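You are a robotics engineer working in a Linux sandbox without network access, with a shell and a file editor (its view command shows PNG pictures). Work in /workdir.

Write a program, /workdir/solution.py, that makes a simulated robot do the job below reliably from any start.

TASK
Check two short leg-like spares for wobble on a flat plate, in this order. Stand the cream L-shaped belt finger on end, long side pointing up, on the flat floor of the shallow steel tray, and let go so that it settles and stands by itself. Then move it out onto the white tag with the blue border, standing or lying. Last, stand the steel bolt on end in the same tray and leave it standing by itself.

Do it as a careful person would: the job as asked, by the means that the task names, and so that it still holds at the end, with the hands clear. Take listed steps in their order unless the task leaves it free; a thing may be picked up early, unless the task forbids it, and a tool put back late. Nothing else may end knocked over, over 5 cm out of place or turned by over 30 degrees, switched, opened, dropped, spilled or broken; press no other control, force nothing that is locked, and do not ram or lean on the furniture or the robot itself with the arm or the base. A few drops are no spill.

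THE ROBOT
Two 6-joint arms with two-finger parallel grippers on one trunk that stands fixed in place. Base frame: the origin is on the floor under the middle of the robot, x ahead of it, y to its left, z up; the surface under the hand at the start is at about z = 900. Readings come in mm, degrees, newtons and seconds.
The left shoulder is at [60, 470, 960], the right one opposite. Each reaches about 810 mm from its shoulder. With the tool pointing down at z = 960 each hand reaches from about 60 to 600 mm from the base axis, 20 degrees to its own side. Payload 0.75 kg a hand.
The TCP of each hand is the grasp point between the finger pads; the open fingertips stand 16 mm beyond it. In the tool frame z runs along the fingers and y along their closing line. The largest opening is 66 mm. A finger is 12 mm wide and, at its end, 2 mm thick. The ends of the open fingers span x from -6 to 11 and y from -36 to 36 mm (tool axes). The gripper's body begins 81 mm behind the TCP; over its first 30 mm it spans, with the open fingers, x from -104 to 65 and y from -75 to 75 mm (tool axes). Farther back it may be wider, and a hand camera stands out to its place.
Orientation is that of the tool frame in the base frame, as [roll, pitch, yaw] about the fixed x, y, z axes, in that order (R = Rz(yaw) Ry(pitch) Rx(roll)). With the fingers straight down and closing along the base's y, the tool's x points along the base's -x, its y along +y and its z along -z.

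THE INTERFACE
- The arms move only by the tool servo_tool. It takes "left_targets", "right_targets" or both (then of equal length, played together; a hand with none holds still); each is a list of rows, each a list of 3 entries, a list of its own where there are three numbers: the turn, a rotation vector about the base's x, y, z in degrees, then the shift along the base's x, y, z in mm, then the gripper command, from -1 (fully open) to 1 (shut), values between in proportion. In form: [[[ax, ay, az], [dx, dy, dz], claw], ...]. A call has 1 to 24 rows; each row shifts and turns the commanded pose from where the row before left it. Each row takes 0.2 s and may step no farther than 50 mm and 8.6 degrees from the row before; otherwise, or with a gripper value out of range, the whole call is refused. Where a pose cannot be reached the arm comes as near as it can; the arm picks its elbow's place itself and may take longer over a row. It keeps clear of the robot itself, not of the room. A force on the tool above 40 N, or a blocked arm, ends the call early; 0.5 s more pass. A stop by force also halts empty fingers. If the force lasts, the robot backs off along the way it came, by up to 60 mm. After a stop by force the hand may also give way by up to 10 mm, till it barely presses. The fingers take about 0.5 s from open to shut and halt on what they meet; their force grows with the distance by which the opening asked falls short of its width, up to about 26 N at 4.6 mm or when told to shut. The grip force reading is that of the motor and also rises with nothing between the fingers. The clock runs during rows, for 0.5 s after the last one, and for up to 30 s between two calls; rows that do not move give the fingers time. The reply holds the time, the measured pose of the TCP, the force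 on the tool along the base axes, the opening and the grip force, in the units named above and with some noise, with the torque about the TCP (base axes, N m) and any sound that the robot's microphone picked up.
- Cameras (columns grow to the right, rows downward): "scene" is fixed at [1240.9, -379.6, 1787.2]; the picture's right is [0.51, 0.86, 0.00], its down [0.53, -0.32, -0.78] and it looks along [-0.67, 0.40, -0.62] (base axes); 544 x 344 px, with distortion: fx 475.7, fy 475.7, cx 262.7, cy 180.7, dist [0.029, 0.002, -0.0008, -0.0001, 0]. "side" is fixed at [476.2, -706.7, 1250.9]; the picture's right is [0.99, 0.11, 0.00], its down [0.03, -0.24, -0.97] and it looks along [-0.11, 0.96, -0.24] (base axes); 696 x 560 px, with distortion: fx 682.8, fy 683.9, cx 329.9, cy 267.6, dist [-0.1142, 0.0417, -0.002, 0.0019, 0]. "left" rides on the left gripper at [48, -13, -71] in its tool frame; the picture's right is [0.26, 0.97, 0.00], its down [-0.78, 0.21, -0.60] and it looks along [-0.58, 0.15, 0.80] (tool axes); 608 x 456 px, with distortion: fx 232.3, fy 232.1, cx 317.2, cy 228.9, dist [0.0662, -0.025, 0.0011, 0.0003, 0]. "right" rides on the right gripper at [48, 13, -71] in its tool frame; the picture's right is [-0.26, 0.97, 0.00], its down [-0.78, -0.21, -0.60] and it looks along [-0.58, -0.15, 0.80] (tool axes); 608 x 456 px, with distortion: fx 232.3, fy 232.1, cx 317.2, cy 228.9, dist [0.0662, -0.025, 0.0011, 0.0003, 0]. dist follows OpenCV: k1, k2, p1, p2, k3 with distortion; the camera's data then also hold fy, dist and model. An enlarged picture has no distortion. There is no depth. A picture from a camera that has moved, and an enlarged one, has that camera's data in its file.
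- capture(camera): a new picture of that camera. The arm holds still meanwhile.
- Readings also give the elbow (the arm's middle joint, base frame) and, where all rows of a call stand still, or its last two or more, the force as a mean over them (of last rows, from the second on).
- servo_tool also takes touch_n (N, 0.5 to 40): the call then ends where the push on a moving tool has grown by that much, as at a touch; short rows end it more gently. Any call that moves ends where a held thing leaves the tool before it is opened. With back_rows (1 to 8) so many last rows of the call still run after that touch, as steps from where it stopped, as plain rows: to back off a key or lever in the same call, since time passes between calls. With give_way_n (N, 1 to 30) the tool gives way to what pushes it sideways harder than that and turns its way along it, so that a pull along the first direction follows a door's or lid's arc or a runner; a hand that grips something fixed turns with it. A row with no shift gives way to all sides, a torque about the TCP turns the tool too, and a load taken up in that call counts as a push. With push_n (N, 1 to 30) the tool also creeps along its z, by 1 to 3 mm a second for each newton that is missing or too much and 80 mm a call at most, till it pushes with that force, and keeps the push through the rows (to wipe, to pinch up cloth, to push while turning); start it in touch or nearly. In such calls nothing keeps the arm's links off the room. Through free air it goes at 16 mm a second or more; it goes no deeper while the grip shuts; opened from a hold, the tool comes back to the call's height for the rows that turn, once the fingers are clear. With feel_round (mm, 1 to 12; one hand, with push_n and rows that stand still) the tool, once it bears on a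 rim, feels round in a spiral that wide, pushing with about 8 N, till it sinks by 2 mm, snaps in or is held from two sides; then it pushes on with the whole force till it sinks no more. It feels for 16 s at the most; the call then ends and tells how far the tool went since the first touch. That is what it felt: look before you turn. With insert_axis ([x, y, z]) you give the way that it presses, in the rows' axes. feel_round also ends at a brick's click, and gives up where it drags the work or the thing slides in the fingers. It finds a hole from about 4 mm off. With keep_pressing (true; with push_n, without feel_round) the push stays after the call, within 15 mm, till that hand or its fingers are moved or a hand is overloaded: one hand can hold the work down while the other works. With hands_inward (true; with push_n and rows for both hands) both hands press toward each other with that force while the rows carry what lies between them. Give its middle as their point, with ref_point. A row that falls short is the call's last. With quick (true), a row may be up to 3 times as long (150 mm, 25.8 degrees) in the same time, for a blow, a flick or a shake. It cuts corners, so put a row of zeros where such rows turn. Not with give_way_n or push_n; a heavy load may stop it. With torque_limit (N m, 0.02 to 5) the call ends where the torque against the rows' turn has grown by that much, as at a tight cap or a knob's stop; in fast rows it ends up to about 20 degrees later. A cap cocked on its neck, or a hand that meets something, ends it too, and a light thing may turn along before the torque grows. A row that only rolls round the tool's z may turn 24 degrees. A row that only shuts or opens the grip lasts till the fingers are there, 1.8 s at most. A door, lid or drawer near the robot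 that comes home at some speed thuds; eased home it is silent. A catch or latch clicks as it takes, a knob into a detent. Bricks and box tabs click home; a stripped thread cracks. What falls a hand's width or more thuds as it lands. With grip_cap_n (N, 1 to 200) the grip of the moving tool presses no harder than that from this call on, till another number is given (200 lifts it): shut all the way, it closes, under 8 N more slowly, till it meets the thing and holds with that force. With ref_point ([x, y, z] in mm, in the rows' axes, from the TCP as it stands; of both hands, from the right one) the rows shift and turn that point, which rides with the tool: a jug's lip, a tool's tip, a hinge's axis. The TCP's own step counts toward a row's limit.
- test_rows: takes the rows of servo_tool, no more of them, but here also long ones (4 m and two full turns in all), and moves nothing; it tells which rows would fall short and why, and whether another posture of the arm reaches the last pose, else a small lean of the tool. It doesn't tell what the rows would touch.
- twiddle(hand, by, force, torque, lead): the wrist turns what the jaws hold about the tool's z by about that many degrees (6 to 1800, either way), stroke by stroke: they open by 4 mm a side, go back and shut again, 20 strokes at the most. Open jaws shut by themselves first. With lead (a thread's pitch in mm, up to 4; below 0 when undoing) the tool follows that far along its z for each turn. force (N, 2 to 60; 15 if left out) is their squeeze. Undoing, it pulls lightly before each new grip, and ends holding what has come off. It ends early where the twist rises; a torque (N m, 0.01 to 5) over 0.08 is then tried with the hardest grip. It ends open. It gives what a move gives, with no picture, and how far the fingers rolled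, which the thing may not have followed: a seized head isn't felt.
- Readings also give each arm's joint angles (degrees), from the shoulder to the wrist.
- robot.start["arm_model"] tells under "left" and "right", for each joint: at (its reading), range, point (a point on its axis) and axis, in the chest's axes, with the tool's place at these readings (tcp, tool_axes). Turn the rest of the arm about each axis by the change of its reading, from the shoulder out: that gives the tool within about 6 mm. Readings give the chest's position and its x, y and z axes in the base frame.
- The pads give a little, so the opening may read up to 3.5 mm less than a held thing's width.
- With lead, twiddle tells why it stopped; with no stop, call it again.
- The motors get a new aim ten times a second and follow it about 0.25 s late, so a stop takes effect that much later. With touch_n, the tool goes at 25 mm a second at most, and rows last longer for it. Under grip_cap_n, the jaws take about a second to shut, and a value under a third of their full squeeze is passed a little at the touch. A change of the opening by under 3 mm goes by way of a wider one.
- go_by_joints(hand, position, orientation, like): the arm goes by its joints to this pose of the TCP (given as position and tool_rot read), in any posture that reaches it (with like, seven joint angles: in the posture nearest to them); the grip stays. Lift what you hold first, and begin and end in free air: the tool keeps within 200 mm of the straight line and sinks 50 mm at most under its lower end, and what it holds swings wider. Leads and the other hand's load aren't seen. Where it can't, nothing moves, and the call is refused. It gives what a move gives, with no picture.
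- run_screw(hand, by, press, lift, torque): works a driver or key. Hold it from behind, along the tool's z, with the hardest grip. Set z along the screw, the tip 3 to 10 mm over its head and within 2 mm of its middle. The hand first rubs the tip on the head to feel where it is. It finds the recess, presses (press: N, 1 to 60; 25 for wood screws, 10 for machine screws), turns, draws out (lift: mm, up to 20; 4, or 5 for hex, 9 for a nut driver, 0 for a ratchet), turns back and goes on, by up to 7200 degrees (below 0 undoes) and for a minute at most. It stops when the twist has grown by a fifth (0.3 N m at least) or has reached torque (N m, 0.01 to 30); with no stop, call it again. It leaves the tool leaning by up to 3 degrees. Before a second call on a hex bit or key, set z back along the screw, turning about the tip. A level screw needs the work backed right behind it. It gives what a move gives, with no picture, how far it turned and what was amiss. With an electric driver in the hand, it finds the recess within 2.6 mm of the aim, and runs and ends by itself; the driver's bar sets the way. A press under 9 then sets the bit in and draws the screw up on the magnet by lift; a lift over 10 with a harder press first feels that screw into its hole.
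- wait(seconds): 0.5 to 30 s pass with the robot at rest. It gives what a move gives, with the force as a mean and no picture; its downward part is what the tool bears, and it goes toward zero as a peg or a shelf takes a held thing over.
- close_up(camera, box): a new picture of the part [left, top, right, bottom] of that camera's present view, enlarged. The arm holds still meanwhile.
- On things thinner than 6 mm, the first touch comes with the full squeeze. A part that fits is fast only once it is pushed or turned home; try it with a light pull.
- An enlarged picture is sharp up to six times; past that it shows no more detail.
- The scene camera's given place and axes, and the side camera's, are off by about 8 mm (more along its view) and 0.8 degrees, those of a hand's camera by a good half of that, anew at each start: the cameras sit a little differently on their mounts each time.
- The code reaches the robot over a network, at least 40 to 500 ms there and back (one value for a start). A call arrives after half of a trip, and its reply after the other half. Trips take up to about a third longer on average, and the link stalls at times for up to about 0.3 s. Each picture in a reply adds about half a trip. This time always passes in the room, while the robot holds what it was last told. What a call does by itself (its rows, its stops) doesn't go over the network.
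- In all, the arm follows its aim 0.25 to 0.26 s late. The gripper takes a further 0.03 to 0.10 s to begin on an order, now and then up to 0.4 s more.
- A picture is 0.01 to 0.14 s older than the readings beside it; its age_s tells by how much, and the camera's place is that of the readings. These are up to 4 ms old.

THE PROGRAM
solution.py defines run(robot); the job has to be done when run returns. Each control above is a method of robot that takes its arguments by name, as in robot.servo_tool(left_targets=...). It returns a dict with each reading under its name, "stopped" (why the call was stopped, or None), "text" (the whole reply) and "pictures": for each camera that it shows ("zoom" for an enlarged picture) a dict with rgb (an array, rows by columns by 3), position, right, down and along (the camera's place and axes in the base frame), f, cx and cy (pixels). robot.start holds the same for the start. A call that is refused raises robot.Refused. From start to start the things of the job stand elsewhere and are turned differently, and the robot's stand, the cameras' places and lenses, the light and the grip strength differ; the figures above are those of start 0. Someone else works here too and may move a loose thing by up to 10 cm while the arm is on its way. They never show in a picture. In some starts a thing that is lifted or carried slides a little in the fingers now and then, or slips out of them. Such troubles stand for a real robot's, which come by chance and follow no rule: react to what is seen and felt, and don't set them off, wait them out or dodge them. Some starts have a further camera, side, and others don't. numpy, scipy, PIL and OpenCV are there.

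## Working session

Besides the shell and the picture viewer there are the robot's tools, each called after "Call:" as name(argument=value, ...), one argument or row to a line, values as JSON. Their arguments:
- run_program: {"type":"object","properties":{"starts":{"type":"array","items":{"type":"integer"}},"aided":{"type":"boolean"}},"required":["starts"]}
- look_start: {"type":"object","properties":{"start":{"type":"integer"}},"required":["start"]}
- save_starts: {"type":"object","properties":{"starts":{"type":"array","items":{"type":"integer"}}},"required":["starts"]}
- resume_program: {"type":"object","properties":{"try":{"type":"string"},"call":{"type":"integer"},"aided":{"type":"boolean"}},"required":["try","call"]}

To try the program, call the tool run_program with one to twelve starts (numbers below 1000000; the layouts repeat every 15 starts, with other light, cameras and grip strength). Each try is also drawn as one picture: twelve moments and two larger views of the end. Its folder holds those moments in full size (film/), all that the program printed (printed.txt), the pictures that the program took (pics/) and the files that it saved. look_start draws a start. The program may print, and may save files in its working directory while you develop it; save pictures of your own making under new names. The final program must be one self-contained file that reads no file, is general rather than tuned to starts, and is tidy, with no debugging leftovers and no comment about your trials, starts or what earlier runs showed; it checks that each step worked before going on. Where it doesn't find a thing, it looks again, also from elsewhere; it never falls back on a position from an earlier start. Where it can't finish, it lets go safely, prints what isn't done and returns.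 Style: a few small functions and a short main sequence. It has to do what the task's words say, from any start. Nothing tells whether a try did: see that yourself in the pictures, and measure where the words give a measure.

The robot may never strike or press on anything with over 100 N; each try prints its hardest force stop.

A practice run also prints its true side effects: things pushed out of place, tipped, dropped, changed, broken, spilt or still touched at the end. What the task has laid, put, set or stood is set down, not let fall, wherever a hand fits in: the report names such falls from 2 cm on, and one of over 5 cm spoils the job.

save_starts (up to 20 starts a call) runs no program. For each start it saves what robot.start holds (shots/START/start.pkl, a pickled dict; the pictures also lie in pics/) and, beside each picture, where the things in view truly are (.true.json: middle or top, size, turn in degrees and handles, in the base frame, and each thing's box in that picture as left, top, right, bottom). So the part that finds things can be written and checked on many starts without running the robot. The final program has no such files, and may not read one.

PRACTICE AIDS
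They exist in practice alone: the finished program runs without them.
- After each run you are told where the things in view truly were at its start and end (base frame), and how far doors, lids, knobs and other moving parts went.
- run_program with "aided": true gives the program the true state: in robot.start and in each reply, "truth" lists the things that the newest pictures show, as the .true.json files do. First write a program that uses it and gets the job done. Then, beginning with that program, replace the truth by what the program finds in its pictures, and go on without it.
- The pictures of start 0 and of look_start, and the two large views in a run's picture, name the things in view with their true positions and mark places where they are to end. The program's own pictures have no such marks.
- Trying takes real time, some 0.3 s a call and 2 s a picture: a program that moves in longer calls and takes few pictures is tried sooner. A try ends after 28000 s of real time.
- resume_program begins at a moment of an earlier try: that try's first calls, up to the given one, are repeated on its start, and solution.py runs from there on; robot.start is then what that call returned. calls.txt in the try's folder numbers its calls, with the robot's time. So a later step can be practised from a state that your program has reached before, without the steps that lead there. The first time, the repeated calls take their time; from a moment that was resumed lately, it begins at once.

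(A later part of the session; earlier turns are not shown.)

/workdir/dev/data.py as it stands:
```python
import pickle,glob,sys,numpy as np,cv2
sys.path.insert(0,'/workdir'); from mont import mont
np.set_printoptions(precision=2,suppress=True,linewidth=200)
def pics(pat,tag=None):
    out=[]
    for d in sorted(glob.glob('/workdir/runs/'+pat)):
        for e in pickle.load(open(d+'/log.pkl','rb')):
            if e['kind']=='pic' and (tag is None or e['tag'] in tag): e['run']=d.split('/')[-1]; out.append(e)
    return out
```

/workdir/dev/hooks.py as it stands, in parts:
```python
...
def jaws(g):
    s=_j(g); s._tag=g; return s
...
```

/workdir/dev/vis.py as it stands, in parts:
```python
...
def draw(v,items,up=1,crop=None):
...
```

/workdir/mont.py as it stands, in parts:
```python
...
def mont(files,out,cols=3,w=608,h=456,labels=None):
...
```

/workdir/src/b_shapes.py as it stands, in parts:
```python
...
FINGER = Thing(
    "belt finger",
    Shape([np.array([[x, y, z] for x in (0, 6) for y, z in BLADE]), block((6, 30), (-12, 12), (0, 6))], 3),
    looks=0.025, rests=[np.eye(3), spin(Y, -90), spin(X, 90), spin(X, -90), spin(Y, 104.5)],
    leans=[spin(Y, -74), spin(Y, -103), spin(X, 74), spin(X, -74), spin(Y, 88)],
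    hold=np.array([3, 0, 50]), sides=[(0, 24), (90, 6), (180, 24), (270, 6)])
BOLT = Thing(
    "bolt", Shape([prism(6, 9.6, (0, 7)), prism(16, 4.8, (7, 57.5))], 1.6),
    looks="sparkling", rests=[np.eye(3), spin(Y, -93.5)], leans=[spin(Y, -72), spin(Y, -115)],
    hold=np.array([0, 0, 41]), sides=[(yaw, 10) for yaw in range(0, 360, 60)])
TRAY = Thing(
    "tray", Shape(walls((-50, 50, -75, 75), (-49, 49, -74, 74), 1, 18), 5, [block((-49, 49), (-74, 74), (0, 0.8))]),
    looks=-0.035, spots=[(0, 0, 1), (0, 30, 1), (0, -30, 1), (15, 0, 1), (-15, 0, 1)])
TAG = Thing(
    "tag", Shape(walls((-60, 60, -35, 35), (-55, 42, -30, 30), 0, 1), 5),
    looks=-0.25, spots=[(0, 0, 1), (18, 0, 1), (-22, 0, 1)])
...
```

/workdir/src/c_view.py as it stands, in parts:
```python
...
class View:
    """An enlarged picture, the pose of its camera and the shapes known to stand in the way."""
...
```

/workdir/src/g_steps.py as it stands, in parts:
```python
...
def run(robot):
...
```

```bash
cd /workdir && cat src/d_arm.py src/e_bench.py
```

```text
# ---------------------------------------------------------------- arms

UPPER_ARM, FOREARM, HAND, CRANK = 305.94, 300.0, 200.0, 11.31
LIMITS = np.array([[-175, -104, 2, -175, -105, -175], [175, 70, 178, 175, 126, 175]])
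PLAY = np.array([0.14, 1.3, 0.4, 0.35, 0.45, 0.25])        # how far a joint's aim must lead it to move it
OPEN, SHUT = 66, 0


def leaning(yaw, tilt):
    """The tool pointing down, then leant by tilt so that it points toward yaw with its camera underneath."""
    return spin(Z, yaw) @ spin(Y, 180 - tilt)


class Arm:
    """One arm: its kinematics, its moves, and what its hand camera sees."""

    def __init__(self, robot, name, side):
        self.robot, self.name, self.side = robot, name, side
        self.shoulder = np.array([60, 470 * side, 960])
        self.parking = pose(leaning(20 * side, 0), [200, 560 * side, 1150])
        self.slack, self.opening, self.part, self.held, self.mount = np.zeros(6), OPEN, None, None, None
        self.read(robot.start)

    def read(self, reply):
        turn = Rotation.from_euler("xyz", reply[f"{self.name}_tool_rot"], degrees=True)
        self.pose = pose(turn.as_matrix(), reply[f"{self.name}_position"])
        self.bend = np.copysign(1, reply[f"{self.name}_joint angles"][5])
        self.joints = self.solve(self.pose, self.bend)
        self.gap = reply[f"{self.name}_finger_gap"]

    def forward(self, q):
        waist = spin(Z, q[0])
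        forearm = waist @ spin(Y, q[1] + q[2] - 90)
        tool = forearm @ spin(X, q[3]) @ spin(Y, q[4]) @ spin(X, q[5]) @ spin(Y, 90)
        elbow = self.shoulder + waist @ spin(Y, q[1] + CRANK) @ Z * UPPER_ARM
        return pose(tool, elbow + forearm @ X * FOREARM + tool @ Z * HAND)

    def wrist(self, hand):
        return apply(hand, -HAND * Z) - self.shoulder

    def solve(self, hand, bend=1):
        wrist = self.wrist(hand)
        span, yaw, rise = length(wrist), heading(*wrist[:2]), 90 - angle(wrist, Z)
        shoulder = 90 - rise - CRANK - arccos((UPPER_ARM ** 2 + span ** 2 - FOREARM ** 2) / (2 * UPPER_ARM * span))
        dip = arccos((FOREARM ** 2 + span ** 2 - UPPER_ARM ** 2) / (2 * FOREARM * span)) - rise
        m = (spin(Z, yaw) @ spin(Y, dip)).T @ hand[:3, :3] @ spin(Y, -90)
        return np.array([yaw, shoulder, dip + 90 - shoulder, heading(-bend * m[2, 0], bend * m[1, 0]),
                         bend * arccos(m[0, 0]), heading(bend * m[0, 2], bend * m[0, 1])])

    def strain(self, hand):
        """How awkward the pose is: the arm stretched or the wrist straight; infinite out of reach."""
        span = length(self.wrist(hand))
        if span > 594 or hand[2, 2] > -0.25:
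            return np.inf
        q = self.solve(hand)
        if np.any(q < LIMITS[0] + 12) or np.any(q > LIMITS[1] - 12):
            return np.inf
        return (max(span - 540, 0) / 25) ** 2 + (max(30 - q[4], 0) / 8) ** 2 + (q[3] ** 2 + q[5] ** 2) / 200 ** 2

    def send(self, steps, **options):
        rows = [[list(map(float, turn)), list(map(float, shift)), 1 - self.opening / 33] for turn, shift in steps]
        for first in range(0, len(rows), 24):
            reply = self.robot.servo_tool(**{f"{self.name}_targets": rows[first:first + 24]}, **options)
            self.read(reply)
            if reply["stopped"]:
                raise Setback(f"the {self.name} arm was stopped: {reply['stopped']}")

    def follow(self, path, pace):
        """Run along a joint path, easing in and out and taking up the play of each joint that moves."""
        aims = [self.joints + self.slack]
        for before, after in zip([self.joints, *path], path):
            self.slack = np.clip(self.slack + 6 * (after - before), -PLAY, PLAY)
            aims.append(after + self.slack)
        along = np.cumsum([0] + [max(length(turn) / 7, length(shift) / 40, 1e-6) for turn, shift in self.steps(aims)])
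        marks = along[-1] * (1 - np.cos(np.linspace(0, np.pi, int(1.6 * along[-1] / pace) + 3))) / 2
        self.send(self.steps(np.transpose([np.interp(marks, along, joint) for joint in np.transpose(aims)])))

    def steps(self, path):
        poses = [self.forward(q) for q in path]
        return [(turn_between(a, b), b[:3, 3] - a[:3, 3]) for a, b in zip(poses, poses[1:])]

    def glide(self, target, passes=1, pace=0.35):
        """Go straight to the target; further passes correct what the soft joints leave over."""
        for _ in range(passes):
            start = self.pose
            turn, shift = turn_between(start, target), target[:3, 3] - start[:3, 3]
            if length(turn) < 1.2 and length(shift * [1, 1, 0.6]) < 3:
                return
            path = np.array([self.solve(pose(spin(turn, s) @ start[:3, :3], start[:3, 3] + s * shift), self.bend)
                             for s in np.linspace(0, 1, 12)])
            self.follow(np.clip(np.unwrap(path, period=360, axis=0)[1:], *LIMITS), pace)

    def grip(self, opening):
        self.opening = opening
        self.send(np.zeros((1, 2, 3)))

    def touch_down(self, lowest):
        """Creep down until the hand, or what it holds, bears lightly on something."""
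        while self.pose[2, 3] > lowest:
            height, before = self.pose[2, 3], self.joints
            self.send(np.zeros((7, 2, 3)), push_n=3, insert_axis=[0, 0, -1])
            self.slack = np.clip(self.slack + 6 * (self.joints - before), -PLAY, PLAY)
            if height - self.pose[2, 3] < 1 and self.slack[1] > 0:
                return
            self.slack[1] = PLAY[1]
        raise Setback("nothing was felt underneath")

    def calibrate(self):
        """Find how the camera truly sits on the hand from where the open jaws appear."""
        nominal = pose(spin(Z, 90 - 14.83 * self.side) @ spin(X, -36.64), [47.2, -12.9 * self.side, -72.6])
        tips = block((-16, 22), (-52, 52), (0, 20))
        view = View(enlarge(self.robot, self.name, nominal, tips), nominal)
        line = np.arange(-16, 17, 2.0)
        score, place = view.fits(Thing("jaws", jaws(round(self.gap)), "black"), [np.eye(4)], block(line, line, line),
                                 [6, 6, 6, 0.2, 0.2, 0.2])[0]
        if score < 0.4:
            raise Setback(f"the {self.name} hand's camera does not show its jaws clearly")
        self.mount = inverse(place) @ nominal

    def view(self, points, past_part=True):
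        if self.mount is None:
            self.calibrate()
        picture = enlarge(self.robot, self.name, self.pose @ self.mount, points)
        if picture is None:
            raise Setback(f"the {self.name} hand's camera faces the wrong way")
        screens = [(jaws(round(self.gap)), self.pose)]
        if self.part and past_part:
            screens.append((self.part.shape, self.pose @ self.held))
        return View(picture, self.pose @ self.mount, screens)

    def spot(self, thing, guess, reach):
        """The thing's pose as seen from the hand, which takes out the errors in the hand's own readings."""
        view = self.view(around(thing.shape, guess, reach + 8))
        line = np.linspace(-reach, reach, 31)
        places = [turned(guess, spin(Z, yaw), apply(guess, thing.shape.middle)) for yaw in range(-15, 16, 5)]
        spread = [20, 20, 15, 4, 4, 8]
        score, place = view.fits(thing, places, block(line, line, (-8, 0, 8)), spread)[0]
        if score < 0.4:
            raise Setback(f"the {thing.name} is not where it was seen")
        return view.refine(thing.shape, place, spread, slop=1)

    def check_hold(self):
        """Make sure that the part is still between the jaws, and see how it sits there now."""
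        if self.gap < 1.5:
            raise Setback(f"the {self.part.name} is not in the hand")
        guess, axes = self.pose @ self.held, self.pose[:3, :3]
        for reach, swing in ((6, 6), (24, 60)):
            view = self.view(around(self.part.shape, guess, reach + swing / 2), past_part=False)
            line = np.arange(-reach, reach + 1, 2.0)
            places = [turned(guess, spin(axes[:, 1], a), apply(self.pose, PINCH)) for a in range(-swing, swing + 1, 6)]
            score, place = view.fits(self.part, places, block(line, [0], line) @ axes.T, [8, 1.5, 8, 2, 8, 2], axes)[0]
            if score > 0.4:
                self.held = inverse(self.pose) @ place
                return
        raise Setback(f"the {self.part.name} is not seen in the hand")


# ---------------------------------------------------------------- the bench

TILES = block((420, 630), (-300, -100, 100, 300), [BENCH])
TILE_REACH = 125


class Bench:
    """Where the things are, as the room's cameras show them, and what stands in the arms' way."""

    def __init__(self, robot):
        self.robot = robot
        self.arms = [Arm(robot, "left", 1), Arm(robot, "right", -1)]
        self.places = {}
        self.clutter, self.front = np.empty((0, 3)), 0

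    def centre(self, thing):
        return apply(self.places[thing.name], thing.shape.middle)

    def room_view(self, name, points):
        camera = camera_pose(self.robot.start["pictures"][name])
        picture = enlarge(self.robot, name, camera, points)
        return picture and View(picture, camera)

    def viewers(self, near):
        """Ways to look at some points: by each camera in the room, then from a hand held high above."""
        for name in ("scene", "side"):
            if name in self.robot.start["pictures"]:
                yield lambda points, name=name: self.room_view(name, points)
        for arm in sorted(self.arms, key=lambda arm: length(arm.shoulder - near)):
            if not arm.part:
                way = (near - arm.shoulder) * [1, 1, 0]
                above = arm.shoulder + unit(way) * min(length(way) - 110, 430) + 150 * Z
                self.travel(arm, pose(leaning(heading(*way[:2]), 0), above))
                yield arm.view
                self.travel(arm, arm.parking)

    def find(self, thing):
        """Look where it last was, then all over the bench; a find counts once a closer look confirms it."""
        known = [self.centre(t) for t in (thing, TRAY) if t.name in self.places]
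        near = known[0] if known else TILES.mean(0)
        areas = [(near, 30), (near, TILE_REACH)] if thing.name in self.places else []
        areas += [(tile, TILE_REACH) for tile in sorted(TILES, key=lambda tile: length(tile - near))]
        for viewer in self.viewers(near):
            for centre, reach in areas:
                place = search_area(viewer, thing, centre, reach)
                if place is not None:
                    self.places[thing.name] = place
                    return
        raise Setback(f"the {thing.name} is not to be seen")

    def survey(self, things):
        self.park()
        for thing in things:
            self.find(thing)
        self.park()

    def map_clutter(self):
        """Count as taken each column over a spot where no bare bench shows, up to where some shows past it."""
        xs, ys = np.arange(200, 820, 14), np.arange(-560, 561, 14)
        floor = block(xs, ys, [BENCH])
        view = self.room_view("scene", floor)
        tray = self.centre(TRAY)
        level = np.percentile(view.sample(view.light, view.project(floor[length(floor - tray) < 200])), 70)
        bare = (view.light > 0.67 * level) & (np.abs(view.tint - view.bench_tint(tray, 200)) < 0.04)
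        bare = (bare | (view.light > 0.97 * level)).astype(np.uint8)
        for thing in (TRAY, TAG, FINGER, BOLT):
            outline = view.project(around(thing.shape, self.places[thing.name], 5)).astype(np.int32)
            cv2.fillConvexPoly(bare, cv2.convexHull(outline), 1)
        bare = cv2.morphologyEx(cv2.medianBlur(bare, 5), cv2.MORPH_OPEN, np.ones((9, 9), np.uint8))
        free = [view.shows(floor + z * Z) & (view.sample(bare, view.project(floor + z * Z)) > 0)
                for z in range(0, 175, 14)]
        ahead = free[0].reshape(len(xs), -1)[:, np.abs(ys - tray[1]) < 200].mean(1) > 0.85
        self.front = xs[np.flatnonzero(~ahead & (xs < tray[0] - 60)).max(initial=0)]
        taken = ~np.logical_or.accumulate(free) & (floor[:, 0] > max(self.front + 40, tray[0] - 90))
        self.clutter = np.vstack([floor[cells] + (14 * k + 7) * Z for k, cells in enumerate(taken)])

    def obstacles(self, but=None):
        things = [t for t in (TRAY, FINGER, BOLT) if t.name in self.places and t is not but]
        return np.vstack([self.clutter] + [apply(self.places[t.name], t.shape.points[::2]) for t in things])

    def travel(self, arm, target):
        """Go by the joints, raising the shoulder only as far as it takes to pass over everything."""
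        points = self.obstacles(but=arm.part)
        shapes = [(BODY, np.eye(4)), (jaws(round(arm.gap)), np.eye(4))]
        if arm.part:
            shapes.append((arm.part.shape, arm.held))

        def clear(q):
            hand = shifted(arm.forward(q), -16 * Z)
            return all(min(shape.height(hand @ at), shape.distance(hand @ at, points)) > 16 for shape, at in shapes)

        path = np.linspace(arm.joints, arm.solve(target), 30)
        shoulder = np.eye(6)[1]
        lifts = maximum_filter1d([next((a for a in range(40) if clear(q - a * shoulder)), 40) for q in path], 3)
        lifts = (lifts - np.abs(np.arange(30) - np.arange(30)[:, None])).max(1)
        arm.follow([*(path - lifts[:, None] * shoulder), path[-1]], pace=0.6 if arm.part else 1)

    def park(self):
        for arm in self.arms:
            if length(arm.pose[:3, 3] - arm.parking[:3, 3]) > 60:
                self.travel(arm, arm.parking)

    def shows_done(self, part, site):
        """Whether the part stands in the tray, or rests well within the tag."""
        local = inverse(self.places[site.name]) @ self.places[part.name]
        corners = apply(local, part.shape.corners)
        upright = angle(local[:3, 2], Z) < 10
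        footprint = corners[corners[:, 2] < corners[:, 2].min() + 8] if upright else corners
        inside = np.all(np.abs(footprint[:, :2]) < site.shape.corners.max(0)[:2])
        return inside and (upright or site is TAG)


def search_area(viewer, thing, centre, reach):
    """The thing's pose on the bench within reach of the centre, or None."""
    side = reach + thing.shape.radius
    view = viewer(centre * [1, 1, 0] + block((-side, side), (-side, side), (BENCH, BENCH + thing.shape.corners.max())))
    tried = []
    for score, place in view.search(thing, centre, reach) if view else []:
        middle = apply(place, thing.shape.middle)
        if reach < 50 and score > 0.45:
            ray = middle - view.eye
            return shifted(place, -ray * thing.shape.height(place) / ray[2])
        if reach >= 50 and score > 0.25 and len(tried) < 2 and all(length(middle - t) > 30 for t in tried):
            tried.append(middle)
            place = search_area(viewer, thing, middle, 20)
            if place is not None:
                return place
    return None
```

```bash
cd /workdir && cat src/f_plan.py src/g_steps.py dev/hooks.py dev/vis.py mont.py
```

```text
# ---------------------------------------------------------------- planning

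DETOUR = 8      # the cost of laying a part down to take it again another way


def backed(hand, by):
    """The hand drawn back from a pose: upward if it leans over its camera's far side, else along the fingers."""
    return shifted(hand, by * (Z if hand[2, 0] > 0.1 else -hand[:3, 2]))


def lookout(hand):
    """Where the hand waits, and looks, before it sets something down at that pose."""
    return shifted(hand, 42 * Z - 60 * hand[:3, 2] * [1, 1, 0])


class Planner:
    """Chooses arm, grasp and goal by the least strain and the most room."""

    def __init__(self, bench, part, site):
        self.bench, self.part, self.site = bench, part, site
        self.points = bench.obstacles(but=part)
        self.finishes, self.onward = {}, {}
        self.goals = []
        for spot, yaw in product(site.spots if site else [], range(0, 360, 10)):
            place = part.shape.resting(spin(Z, yaw), apply(bench.places[site.name], spot))
            self.goals.append((length(spot[:2]) / 12, shifted(place, spot[2] * Z)))

    def cost(self, arm, hand, before, opening):
        strain = max(arm.strain(hand), arm.strain(before))
        if strain == np.inf or BODY.height(hand) < 20:
            return np.inf
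        room = min(BODY.distance(hand, self.points), BODY.distance(before, self.points))
        squeeze = max(6 - jaws(opening).distance(hand, self.points), 0)
        return strain + (max(28 - min(room, BODY.height(hand)), 0) / 8) ** 2 + (max(14 - room, 0) / 3) ** 2 + squeeze ** 2

    def grasps(self, place):
        """Pinches from above with the jaws closing level: the part's pose in the hand, and the opening."""
        for (yaw, width), tilt, roll in product(self.part.sides, (35, 48, 60, 66, 90, 105, 120), (0, 180)):
            hand = place @ pose(leaning(yaw, tilt) @ spin(Z, roll), self.part.hold) @ pose(position=-PINCH)
            if abs(hand[2, 1]) < 0.26 and hand[2, 2] < -0.3:
                sunk = max(BENCH - apply(hand, PADS)[:, 2].min(), 0)
                yield inverse(shifted(hand, hand[:3, 2] * sunk / hand[2, 2])) @ place, width + 22

    def set_down_cost(self, arm, held, goal):
        hand = goal @ inverse(held)
        return self.cost(arm, hand, lookout(hand), 40)

    def finish(self, arm, held):
        """The cheapest way to stand the part, so held, on the site: its cost and the part's pose there."""
        key = arm.name, tuple(np.round(held / [0.05, 0.05, 0.05, 4]).ravel())
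        if key not in self.finishes:
            options = [(extra + self.set_down_cost(arm, held, goal), goal) for extra, goal in self.goals]
            self.finishes[key] = min(options, key=lambda o: o[0], default=(np.inf, None))
        return self.finishes[key]

    def spare_places(self, near):
        """Ways to leave the part on the clear bench close to a point."""
        offsets, room = np.arange(-150, 151, 25), min(self.part.shape.radius + 12, 60)
        taken = np.vstack([self.points, apply(self.bench.places[TRAY.name], TRAY.spots)])[:, :2]
        spots = [s for s in near + block(offsets, offsets, [0])
                 if s[0] > self.bench.front + room + 20 and length(taken - s[:2]).min() > room + 5]
        spots.sort(key=lambda s: length(s - near))
        return [(length(spot - near) / 30, self.part.shape.resting(spin(Z, yaw) @ rest, spot))
                for spot in spots[:1] + spots[9:45:7] for rest in self.part.rests[:4] for yaw in range(0, 360, 15)]

    def detour(self, arm, held, spares, limit=np.inf):
        """The cheapest place to leave the part, so held, from which it can then be stood on the site."""
        best = limit, None
        for extra, place in spares:
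            cost = DETOUR + extra + self.set_down_cost(arm, held, place)
            if cost < best[0]:
                key = place.tobytes()
                if key not in self.onward:
                    self.onward[key] = self.direct(place)[0] if self.site else 0
                best = min(best, (cost + self.onward[key], place), key=lambda o: o[0])
        return best

    def picks(self, place):
        for (held, opening), arm in product(self.grasps(place), self.bench.arms):
            hand = place @ inverse(held)
            cost = self.cost(arm, hand, backed(hand, 75), opening) + 2 * (opening < 30)      # thin sides are second best
            if cost < np.inf:
                yield cost, arm, held, opening

    def direct(self, place):
        options = [(cost + self.finish(arm, held)[0], arm, held, opening) for cost, arm, held, opening in self.picks(place)]
        return min(options, key=lambda o: o[0], default=(np.inf, None, None, None))

    def choose_pick(self):
        """Which arm is to take the part, how it is to sit in the hand, and how wide the jaws are to be."""
        place = self.bench.places[self.part.name]
        best = self.direct(place)
        if best[0] > DETOUR:
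            spares = self.spare_places(self.bench.centre(self.part))
            for cost, arm, held, opening in sorted(self.picks(place), key=lambda o: o[0]):
                further, goal = self.detour(arm, held, spares, best[0] - cost)
                if goal is not None:
                    best = cost + further, arm, held, opening
        if best[0] > 60:
            raise Setback(f"there is no safe way to take the {self.part.name}")
        return best[1:]

    def choose_goal(self, arm):
        """Where the held part is to go, and whether that is on the site."""
        cost, goal = self.finish(arm, arm.held)
        if cost > DETOUR:
            _, spare = self.detour(arm, arm.held, self.spare_places(self.bench.centre(self.part)), cost)
            if spare is not None:
                return spare, False
        if cost == np.inf:
            raise Setback(f"there is no safe way to set the {self.part.name} down")
        return goal, True


# ---------------------------------------------------------------- the steps

HEEL_FIRST = pose(spin(Y, -1.5))        # a part dropped back from its toe could rock over its heel


def pick_up(bench, part, site):
    arm, held, opening = Planner(bench, part, site).choose_pick()
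    place, grasp = bench.places[part.name], inverse(held)
    lying = apply(place @ grasp, PADS)[:, 2].min() < BENCH + 3
    arm.opening = OPEN
    bench.travel(arm, backed(place @ grasp, 75))
    arm.glide(backed(place @ grasp, 75))
    place = arm.spot(part, place, 45)
    arm.glide(backed(place @ grasp, 35))
    place = arm.spot(part, place, 12)
    if lying:
        arm.opening = opening
        arm.glide(shifted(place @ grasp, 10 * Z), passes=2)
        arm.touch_down((place @ grasp)[2, 3] - 15)
    else:
        arm.glide(place @ grasp, passes=2)
    arm.part, arm.held = part, shifted(inverse(arm.pose) @ place, -Y * apply(inverse(arm.pose) @ place, part.hold)[1])
    arm.grip(SHUT)
    arm.glide(shifted(arm.pose, 32 * Z))
    arm.check_hold()
    return arm


def set_down(bench, arm, site):
    goal, on_site = Planner(bench, arm.part, site).choose_goal(arm)
    bench.travel(arm, lookout(goal @ inverse(arm.held)))
    arm.glide(lookout(goal @ inverse(arm.held)))
    bench.places[arm.part.name] = goal
    arm.check_hold()
    if on_site:
        goal = arm.spot(site, bench.places[site.name], 50) @ inverse(bench.places[site.name]) @ goal @ HEEL_FIRST
    arm.glide(shifted(goal @ inverse(arm.held), 32 * Z))
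    arm.check_hold()
    arm.glide(shifted(goal @ inverse(arm.held), 10 * Z), passes=3)
    arm.touch_down((goal @ inverse(arm.held))[2, 3] - 20)
    arm.check_hold()
    if on_site and angle((arm.pose @ arm.held)[:3, 2], goal[:3, 2]) > 5:
        raise Setback(f"the {arm.part.name} is not upright in the hand")
    let_go(arm)


def let_go(arm):
    for opening in (arm.gap + 4, arm.gap + 24):
        arm.grip(opening)
    arm.part = None
    arm.glide(backed(arm.pose, 75))
    arm.opening = OPEN


def recover(bench):
    """After a setback, lift the hands clear, and lay down on the bench whatever they still hold."""
    for arm in bench.arms:
        if arm.part and arm.gap > 1.5:
            arm.glide(shifted(arm.pose, 25 * Z))
            set_down(bench, arm, None)
        elif arm.pose[2, 3] < BENCH + 80:
            arm.part, arm.opening = None, 40
            arm.glide(backed(arm.pose, 60))
        arm.part, arm.opening = None, OPEN


def achieve(bench, part, site):
    """Look, and move the part, until the cameras show it where it belongs with the hands away."""
    for tries_left in reversed(range(9)):
        try:
            recover(bench)
            bench.survey([site, part])
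            if bench.shows_done(part, site):
                return True
            if tries_left:
                set_down(bench, pick_up(bench, part, site), site)
        except Setback as setback:
            print(f"Setback: {setback}.")
    return False


def run(robot):
    bench = Bench(robot)
    bench.survey([TRAY, TAG, FINGER, BOLT])
    bench.map_clutter()
    for part, site in ((FINGER, TRAY), (FINGER, TAG), (BOLT, TRAY)):
        if not achieve(bench, part, site):
            print(f"Not done: the {part.name} is not on the {site.name}.")
            return
    print("Done.")

# ======== development logging
import pickle as _pk, time as _tm
np.set_printoptions(precision=1,suppress=True,linewidth=200)
_LOG=[]; _ST={'t':0,'truth':None,'pic':None}
def _brief(T): return '%s z%s x%s'%(T[:3,3],np.array2string(T[:3,2],precision=2),np.array2string(T[:3,0],precision=2))
def _say(*a): print('[%5.1f]'%_ST['t'],*a,flush=True)
def _wrap(owner,name,after):
    f=getattr(owner,name) if not isinstance(owner,dict) else owner[name]
    def g(*a,**k):
        t=_tm.process_time(); r=f(*a,**k); after(r,_tm.process_time()-t,*a,**k); return r
    if isinstance(owner,dict): owner[name]=g
    else: setattr(owner,name,g)
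def _fits(r,dt,v,thing,places,shifts,*a,**k):
    _LOG.append(dict(kind='fit',t=_ST['t'],pic=_ST['pic'],camera=v.camera,thing=thing.name,fits=r[:4],places=places if len(places)<30 else places[:1],reach=float(np.abs(shifts).max()),args=(a,k),
                     screens=[(getattr(s,'_tag',None),T) for s,T in v.screens]))
    _say('  fit #%d'%_ST['pic'],thing.name,'reach %d'%np.abs(shifts).max(),' '.join('%.2f'%f[0] for f in r[:3]),_brief(r[0][1]),'%.1fs'%dt)
_wrap(View,'fits',_fits)
_j=jaws
def jaws(g):
    s=_j(g); s._tag=g; return s
FINGER.shape._tag='belt finger'; BOLT.shape._tag='bolt'
def _err(a,T): return 'err %s %s'%(a.pose[:3,3]-T[:3,3],turn_between(T,a.pose))
_wrap(Arm,'glide',lambda r,dt,a,T,**k:_say(' glide',a.pose[:3,3],_err(a,T)))
_wrap(Arm,'grip',lambda r,dt,a,o:_say(' grip %.0f gap %.1f'%(o,a.gap),a.pose[:3,3]))
_wrap(Arm,'touch_down',lambda r,dt,a,low:_say(' touch',a.pose[:3,3],'above lowest %.1f'%(a.pose[2,3]-low)))
_wrap(Arm,'check_hold',lambda r,dt,a:_say(' held',apply(a.held,a.part.hold),'pitch %.1f'%heading(-a.held[2,2],-a.held[0,2]),'side %.1f'%np.degrees(a.held[1,2]),'gap',a.gap))
_wrap(Arm,'spot',lambda r,dt,a,th,g,reach:_say(' spot',th.name,'moved',apply(r,th.shape.middle)-apply(g,th.shape.middle),turn_between(g,r)))
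_wrap(Bench,'travel',lambda r,dt,b,a,T:_say(' travel',a.name,a.pose[:3,3],_err(a,T),'q',a.joints,'%.1fs'%dt))
_wrap(Bench,'find',lambda r,dt,b,th:_say('FOUND',th.name,b.centre(th),_brief(b.places[th.name])))
_wrap(Bench,'map_clutter',lambda r,dt,b:(_LOG.append(dict(kind='map',clutter=b.clutter,front=b.front,places=dict(b.places),pic=_ST['pic'])),_say('MAP',len(b.clutter),b.front)))
_wrap(Planner,'choose_pick',lambda r,dt,p:_say('PICK',p.part.name,r[0].name,'pitch %.0f'%heading(-r[1][2,2],-r[1][0,2]),'hand',_brief(p.bench.places[p.part.name]@inverse(r[1])),'%.1fs'%dt))
_wrap(Planner,'choose_goal',lambda r,dt,p,a:_say('GOAL',r[1],_brief(r[0]),'cost %.1f'%p.set_down_cost(a,a.held,r[0]),'%.1fs'%dt))
class _Robot:
    def __init__(s,r): s.r=r; s.start=r.start; s.Refused=r.Refused; s.n=0
    def __getattr__(s,n):
        def f(**k):
            r=getattr(s.r,n)(**k); s.n+=1; _ST['t']=r.get('time',_ST['t'])
            e=dict(kind=n,call=s.n,t=_ST['t'],args=k,reply={a:b for a,b in r.items() if a not in('pictures','text')})
            if r.get('pictures'):
                p=dict(next(iter(r['pictures'].values()))); p['rgb']=cv2.imencode('.png',p['rgb'])[1]; e['pic']=p; _ST['pic']=len(_LOG)
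            if r.get('sound') or r.get('sounds'): _say('SOUND',r.get('sound'),r.get('sounds'))
            _LOG.append(e); return r
        return f
_run=run
def run(robot):
    _LOG.append(dict(kind='start',start={k:({c:{a:b for a,b in p.items() if a!='rgb'}|{'shape':p['rgb'].shape} for c,p in v.items()} if k=='pictures' else v) for k,v in robot.start.items()}))
    try: _run(_Robot(robot))
    finally: _pk.dump(_LOG,open('log.pkl','wb'))
import sys; sys.path.insert(0,'/workdir/dev')
from data import *
import time,json
for _f in ('a_head','b_shapes','c_view'): exec(open(f'/workdir/src/{_f}.py').read())
def mkview(p,screens=()):
    if 'dist' in p:
        K=np.array([[p['f'],0,p['cx']],[0,p['fy'],p['cy']],[0,0,1]]); K2=K.copy(); K2[1,1]=p['f']
        p=dict(p,rgb=cv2.undistort(p['rgb'],K,np.array(p['dist']),None,K2))
    return View(p,camera_pose(p),screens)
def draw(v,items,up=1,crop=None):
    im=cv2.resize(v.picture['rgb'][:,:,::-1],None,fx=up,fy=up,interpolation=cv2.INTER_CUBIC); allp=[]
    for k,(sh,T) in enumerate(items):
        P,_,_=sh.edges(apply(inverse(T),v.eye)); P=apply(T,P); s=v.shows(P); uv=(v.project(P)+.5)*up-.5
        for (u,w),ok in zip(uv,s):
            if abs(u)<5000 and abs(w)<5000: cv2.circle(im,(int(u*16),int(w*16)),14,[(0,0,255),(0,200,0),(255,0,255),(0,160,255)][k%4] if ok else (255,128,0),-1,cv2.LINE_AA,4)
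        allp.append(uv[s])
    if crop:
        a=np.vstack(allp); lo=np.maximum(a.min(0)-crop,0).astype(int); hi=(a.max(0)+crop).astype(int); im=im[lo[1]:hi[1],lo[0]:hi[0]]
    return im
NAMES={'belt finger':'spare belt finger','bolt':'bolt','tray':'weighing tray','tag':'batch tag'}
def truth0(run):
    s=int(run.split('start')[-1])%15; d={}
    for f in glob.glob(f'/workdir/shots/{s}/pics/*.true.json'):
        for t in json.load(open(f))['things']: d[t['name']]=t
    return d
import cv2,numpy as np,sys
def mont(files,out,cols=3,w=608,h=456,labels=None):
    ims=[]
    for i,f in enumerate(files):
        im=cv2.imread(f) if isinstance(f,str) else f
        s=min(w/im.shape[1],h/im.shape[0]); im=cv2.resize(im,None,fx=s,fy=s,interpolation=cv2.INTER_AREA if s<1 else cv2.INTER_CUBIC)
        c=np.zeros((h,w,3),np.uint8); c[:min(h,im.shape[0]),:min(w,im.shape[1])]=im[:h,:w]
        t=labels[i] if labels else (f.split('/')[-1][:-4] if isinstance(f,str) else str(i))
        cv2.putText(c,t,(5,18),0,0.55,(0,255,255),2)
        ims.append(c)
    while len(ims)%cols: ims.append(np.zeros((h,w,3),np.uint8))
    cv2.imwrite(out,np.vstack([np.hstack(ims[i:i+cols]) for i in range(0,len(ims),cols)]))
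if __name__=='__main__':
    import os
    mont(sys.argv[2:],sys.argv[1],cols=int(os.environ.get('C',3)),w=int(os.environ.get('W',608)),h=int(os.environ.get('H',456)))
```

```bash
cd /workdir && ls runs runs/009_start0 && sed -n 1,400p runs/009_start0/printed.txt | cut -c1-170 | grep -n -E "fit|FOUND|PICK|GOAL|Setback|Not" | sed -n 1,200p | awk 'NR>=30' | head -70; cat dev/data.py; ls shots/0 shots/0/pics
```

```text
runs:
002_start0
003_start0
004_start0
004_start2
005_start0
006_start0
007_start11
007_start16
007_start6
008_start2
009_start0

runs/009_start0:
calls.txt
film
film.png
log.pkl
pics
printed.txt
solution.py
35:[ 46.7]   fit #53 jaws reach 16 0.99 [2.6 1.9 0.1] z[-0.    0.01  1.  ] x[1. 0. 0.] 0.1s
36:[ 46.7]   fit #55 belt finger reach 45 0.71 0.71 0.71 [413.3 -71.6 899.5] z[-0.05  1.   -0.07] x[0.07 0.08 0.99] 0.4s
39:[ 50.0]   fit #58 belt finger reach 12 0.73 0.73 0.72 [408.5 -76.8 895.8] z[0. 1. 0.] x[ 0.06 -0.    1.  ] 0.3s
45:[ 62.8]   fit #66 belt finger reach 8 0.68 0.68 0.68 [408.4 -74.3 914. ] z[0.02 1.   0.08] x[ 0.07 -0.08  0.99] 0.2s
47:[ 62.8] GOAL True [477.5  91.5 901. ] z[0. 0. 1.] x[-1.  0.  0.] cost 0.4 0.1s
50:[ 78.3]   fit #72 belt finger reach 8 0.74 0.68 0.68 [425.   93.7 943.1] z[-0.01 -0.01  1.  ] x[-1.    0.04 -0.01] 0.2s
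52:[ 78.3]   fit #74 tray reach 50 0.79 0.76 0.56 [448.   97.8 908.5] z[-0.03  0.01  1.  ] x[1.   0.01 0.03] 0.6s
55:[ 81.5]   fit #77 belt finger reach 8 0.70 0.70 0.64 [460.9  97.1 937.9] z[-0.    0.03  1.  ] x[-1.   -0.01 -0.  ] 0.1s
59:[ 87.5]   fit #82 belt finger reach 8 0.72 0.72 0.64 [467.   98.8 908.2] z[-0.03  0.02  1.  ] x[-1.   -0.02 -0.03] 0.2s
65:[101.3]   fit #89 tray reach 30 0.83 0.83 0.83 [452.4  97.6 889.5] z[ 0.   -0.01  1.  ] x[ 1. -0. -0.] 1.1s
66:[101.3] FOUND tray [462.5  91.4 909.8] [462.5  91.5 900.8] z[ 0.   -0.01  1.  ] x[ 1. -0. -0.]
67:[101.3]   fit #91 belt finger reach 30 0.79 0.79 0.79 [476.2  96.7 894.9] z[-0.02  0.    1.  ] x[-1.   -0.   -0.02] 1.0s
68:[101.3] FOUND belt finger [465.6  93.7 949.3] [481.4  93.5 900.5] z[-0.02  0.    1.  ] x[-1.   -0.   -0.02]
69:[101.3]   fit #93 tag reach 30 0.86 0.86 0.65 [695.1 186.1 904.2] z[ 0.   -0.01  1.  ] x[-0.65 -0.76 -0.01] 0.7s
70:[101.3] FOUND tag [693.  188.2 901.4] [693.  188.2 900.9] z[ 0.   -0.01  1.  ] x[-0.65 -0.76 -0.01]
71:[101.3]   fit #95 belt finger reach 30 0.79 0.79 0.79 [476.8  96.3 895.9] z[-0.01  0.    1.  ] x[-1.   -0.   -0.01] 0.7s
72:[101.3] FOUND belt finger [465.3  93.7 949.2] [481.   93.7 900.4] z[-0.01  0.    1.  ] x[-1.   -0.   -0.01]
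73:[101.3] PICK belt finger left pitch 48 hand [474.2  93.8 954.4] z[ 0.75  0.   -0.66] x[-0.66 -0.   -0.75] 0.4s
76:[115.3]   fit #100 belt finger reach 45 0.70 0.70 0.70 [465.9 102.9 907.5] z[-0.02 -0.    1.  ] x[-1.   -0.04 -0.02] 0.2s
79:[118.0]   fit #103 belt finger reach 12 0.80 0.80 0.80 [465.3 101.3 907.8] z[-0.02 -0.    1.  ] x[-1.   -0.03 -0.02] 0.3s
84:[124.0]   fit #108 belt finger reach 8 0.78 0.78 0.75 [465.1 103.5 938. ] z[-0.03 -0.    1.  ] x[-1.   -0.05 -0.03] 0.2s
86:[124.0] GOAL True [707.8 185.6 901. ] z[0. 0. 1.] x[-0.98  0.17  0.  ] cost 2.0 0.0s
89:[132.8]   fit #113 belt finger reach 8 0.64 0.64 0.64 [664.4 196.6 942.6] z[-0.01 -0.01  1.  ] x[-0.98  0.18 -0.01] 0.2s
91:[132.8]   fit #115 tag reach 50 0.78 0.78 0.78 [674.4 196.4 900.3] z[ 0.01 -0.01  1.  ] x[-0.64 -0.77 -0.  ] 0.3s
94:[136.3]   fit #118 belt finger reach 8 0.63 0.61 0.61 [685.2 194.4 929.4] z[ 0.07 -0.01  1.  ] x[-0.99  0.15  0.07] 0.2s
98:[145.8]   fit #125 belt finger reach 8 0.68 0.68 0.63 [693.6 193.1 896.4] z[-0.01  0.    1.  ] x[-0.99  0.16 -0.01] 0.1s
104:[160.8]   fit #132 tag reach 30 0.81 0.81 0.81 [695.1 186.1 904.2] z[ 0.   -0.02  1.  ] x[-0.65 -0.76 -0.01] 0.5s
105:[160.8] FOUND tag [693.1 188.2 901.5] [693.1 188.2 901. ] z[ 0.   -0.02  1.  ] x[-0.65 -0.76 -0.01]
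106:[160.8]   fit #134 belt finger reach 30 0.51 0.48 0.45 [749.5 209.1 915.3] z[-0.76 -0.61 -0.21] x[-0.16 -0.14  0.98] 0.9s
107:[160.8] FOUND belt finger [713.4 173.2 925.2] [753.  205.4 921. ] z[-0.76 -0.61 -0.21] x[-0.16 -0.14  0.98]
108:Setback: there is no safe way to take the belt finger.
109:[160.8]   fit #136 tag reach 30 0.80 0.80 0.80 [695.1 186.1 904.2] z[ 0.   -0.01  1.  ] x[-0.65 -0.76 -0.01] 0.7s
110:[160.8] FOUND tag [693.  188.2 901.4] [693.  188.3 900.9] z[ 0.   -0.01  1.  ] x[-0.65 -0.76 -0.01]
111:[160.8]   fit #138 belt finger reach 30 0.52 0.39 0.37 [683.3 140.2 906.8] z[0.66 0.75 0.02] x[-0.75  0.66 -0.01] 0.7s
112:[160.8] FOUND belt finger [707.7 183.4 913.1] [686.6 136.7 912.2] z[0.66 0.75 0.02] x[-0.75  0.66 -0.01]
113:[160.8]   fit #140 tray reach 30 0.88 0.88 0.88 [452.5  97.6 889.5] z[ 0.   -0.01  1.  ] x[ 1.   -0.01 -0.  ] 0.7s
114:[160.8] FOUND tray [462.4  91.5 909.7] [462.4  91.6 900.7] z[ 0.   -0.01  1.  ] x[ 1.   -0.01 -0.  ]
115:[160.8]   fit #142 bolt reach 30 0.44 0.41 0.40 [421.5 243.  906.9] z[ 0.91 -0.28  0.31] x[-0.31  0.05  0.95] 0.7s
116:[160.8]   fit #144 bolt reach 125 0.72 0.48 0.44 [408.5 244.8 903.9] z[ 1.   -0.01 -0.06] x[ 0.06 -0.    1.  ] 0.7s
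117:[160.8]   fit #146 bolt reach 20 0.69 0.59 0.45 [408.8 245.1 903.7] z[ 1.   -0.   -0.05] x[ 0.05 -0.    1.  ] 0.5s
118:[160.8] FOUND bolt [442.  241.5 907.3] [413.3 241.6 908.7] z[ 1.   -0.   -0.05] x[ 0.05 -0.    1.  ]
119:[160.8] PICK bolt left pitch -90 hand [453.7 241.5 916.5] z[-0.05  0.   -1.  ] x[ 1.   -0.   -0.05] 1.9s
122:[182.8]   fit #151 bolt reach 45 0.65 0.65 0.42 [389.7 255.  908.3] z[ 1.    0.04 -0.09] x[ 0.09 -0.01  1.  ] 0.4s
125:[185.8]   fit #154 bolt reach 12 0.72 0.48 0.36 [388.1 253.1 905.1] z[ 1.    0.04 -0.02] x[ 0.02 -0.02  1.  ] 0.3s
131:[197.6]   fit #162 bolt reach 6 0.77 [387.2 254.  939.7] z[ 1.    0.05 -0.05] x[ 0.05 -0.02  1.  ] 0.1s
133:[197.6] GOAL False [469.7 248.9 908.7] z[-0.96 -0.26 -0.06] x[-0.06 -0.02  1.  ] cost 0.1 1.2s
136:[218.7]   fit #169 bolt reach 6 0.74 0.70 [474.2 250.6 955.3] z[-0.96 -0.27 -0.07] x[-0.08  0.    1.  ] 0.1s
139:[220.9]   fit #172 bolt reach 6 0.69 0.65 [469.5 250.2 935.8] z[-0.96 -0.26 -0.11] x[-0.11 -0.02  0.99] 0.1s
143:[230.3]   fit #179 bolt reach 6 0.74 0.70 [477.7 245.4 905.5] z[-0.96 -0.26 -0.09] x[-0.1   0.01  1.  ] 0.1s
149:[242.2]   fit #185 tray reach 30 0.88 0.88 0.88 [452.6  97.5 889.6] z[-0.   -0.01  1.  ] x[ 1. -0.  0.] 1.0s
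150:[242.2] FOUND tray [462.4  91.4 909.8] [462.4  91.5 900.8] z[-0.   -0.01  1.  ] x[ 1. -0.  0.]
151:[242.2]   fit #187 bolt reach 30 0.40 0.38 0.36 [448.1 216.1 909.9] z[ 0.95 -0.01  0.31] x[-0.31 -0.    0.95] 0.5s
152:[242.2]   fit #189 bolt reach 125 0.42 0.35 0.34 [496.  232.5 905.3] z[-0.96 -0.27 -0.01] x[-0.01 -0.    1.  ] 0.9s
153:[242.2]   fit #191 bolt reach 20 0.38 0.37 0.36 [489.8 213.1 927.3] z[-0.89  0.1  -0.45] x[-0.45  0.02  0.89] 0.5s
154:[242.2]   fit #193 bolt reach 20 0.20 0.20 0.18 [539.  149.4 927.1] z[-0.33 -0.85 -0.4 ] x[-0.14 -0.38  0.91] 0.6s
155:[242.2]   fit #195 bolt reach 125 0.50 0.38 0.37 [489.8 232.9 905. ] z[-0.96 -0.25 -0.09] x[-0.09 -0.01  1.  ] 0.9s
156:[242.2]   fit #197 bolt reach 20 0.34 0.33 0.32 [491.9 212.  929.1] z[-0.88  0.1  -0.46] x[-0.45  0.04  0.89] 0.7s
157:[242.2]   fit #199 bolt reach 20 0.48 0.46 0.43 [511.6 434.9 911.4] z[ 0.91 -0.29  0.31] x[-0.3   0.07  0.95] 0.7s
158:[242.2] FOUND bolt [534.9 429.7 916.8] [508.8 438.  908. ] z[ 0.91 -0.29  0.31] x[-0.3   0.07  0.95]
159:Setback: there is no safe way to take the bolt.
160:[242.2]   fit #201 tray reach 30 0.88 0.88 0.88 [452.4  97.6 889.5] z[ 0.   -0.01  1.  ] x[-1.    0.01  0.  ] 1.0s
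161:[242.2] FOUND tray [462.4  91.5 909.7] [462.4  91.6 900.7] z[ 0.   -0.01  1.  ] x[-1.    0.01  0.  ]
162:[242.2]   fit #203 bolt reach 30 0.52 0.49 0.48 [575.4 420.8 928.8] z[-0.84  0.34 -0.42] x[-0.39  0.18  0.91] 0.7s
163:[242.2] FOUND bolt [551.2 430.9 916.5] [575.2 421.  928.7] z[-0.84  0.34 -0.42] x[-0.39  0.18  0.91]
164:Setback: there is no safe way to take the bolt.
165:[242.2]   fit #205 tray reach 30 0.88 0.88 0.88 [452.5  97.6 889.5] z[ 0.   -0.01  1.  ] x[-1.    0.01  0.  ] 1.0s
166:[242.2] FOUND tray [462.4  91.5 909.7] [462.4  91.6 900.7] z[ 0.   -0.01  1.  ] x[-1.    0.01  0.  ]
167:[242.2]   fit #207 bolt reach 30 0.51 0.48 0.47 [564.3 437.2 909.1] z[-1.    0.02 -0.04] x[-0.04 -0.02  1.  ] 0.8s
168:[242.2] FOUND bolt [535.2 438.3 907.5] [563.9 437.7 908.7] z[-1.    0.02 -0.04] x[-0.04 -0.02  1.  ]
169:Setback: there is no safe way to take the bolt.
import pickle,glob,sys,numpy as np,cv2
sys.path.insert(0,'/workdir'); from mont import mont
np.set_printoptions(precision=2,suppress=True,linewidth=200)
def pics(pat,tag=None):
    out=[]
    for d in sorted(glob.glob('/workdir/runs/'+pat)):
        for e in pickle.load(open(d+'/log.pkl','rb')):
            if e['kind']=='pic' and (tag is None or e['tag'] in tag): e['run']=d.split('/')[-1]; out.append(e)
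    return out
shots/0:
pics
start.pkl

shots/0/pics:
000_left.json
000_left.png
000_left.true.json
000_right.json
000_right.png
000_right.true.json
000_scene.json
000_scene.png
000_scene.true.json
000_side.json
000_side.png
000_side.true.json
```

View /workdir/start0/pics/000_scene.png

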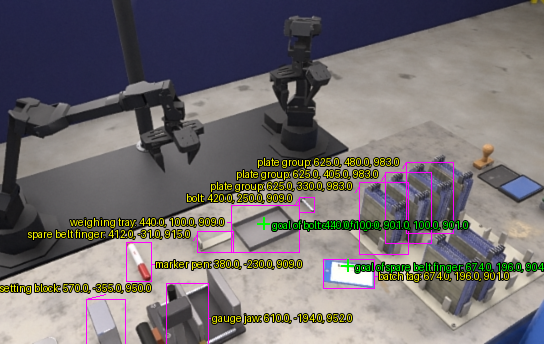

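```bash
cd /workdir && cat > dev/lg.py <<'EOF'
import sys; sys.path.insert(0,'/workdir/dev')
from vis import *
def load(run):
    L=pickle.load(open(glob.glob(f'/workdir/runs/{run}*/log.pkl')[0] if not run.startswith('/') else run,'rb')); return L
def pic(L,i):
    p=dict(L[i]['pic']); p['rgb']=cv2.imdecode(p['rgb'],cv2.IMREAD_UNCHANGED); return p
TH={'belt finger':FINGER,'bolt':BOLT,'tray':TRAY,'tag':TAG}
def fitview(L,i):
    f=[e for e in L if e['kind']=='fit' and e['pic']==i][0]
    scr=[((TH[t].shape if isinstance(t,str) else jaws(t)),T) for t,T in f['screens']]
    return View(pic(L,i),f['camera'],scr),f
if __name__=='__main__':
    L=load(sys.argv[1]); ims=[];lab=[]
    for a in sys.argv[2:]:
        i=int(a.rstrip('r'))
        if a.endswith('r'): ims.append(pic(L,i)['rgb'][:,:,::-1].copy()); lab.append(a); continue
        v,f=fitview(L,i)
        sh=TH[f['thing']].shape if f['thing'] in TH else jaws(66)
        ims.append(draw(v,[(sh,f['fits'][0][1])],1.5)); lab.append('%d %s %.2f'%(i,f['thing'],f['fits'][0][0]))
    import os
    mont(ims,'/workdir/m.png',int(os.environ.get('C',3)),int(os.environ.get('W',544)),int(os.environ.get('H',360)),lab)
EOF
python3 dev/lg.py 009 134r 187r 142r 199r 91r 195r && echo ok
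```

```text
ok
```

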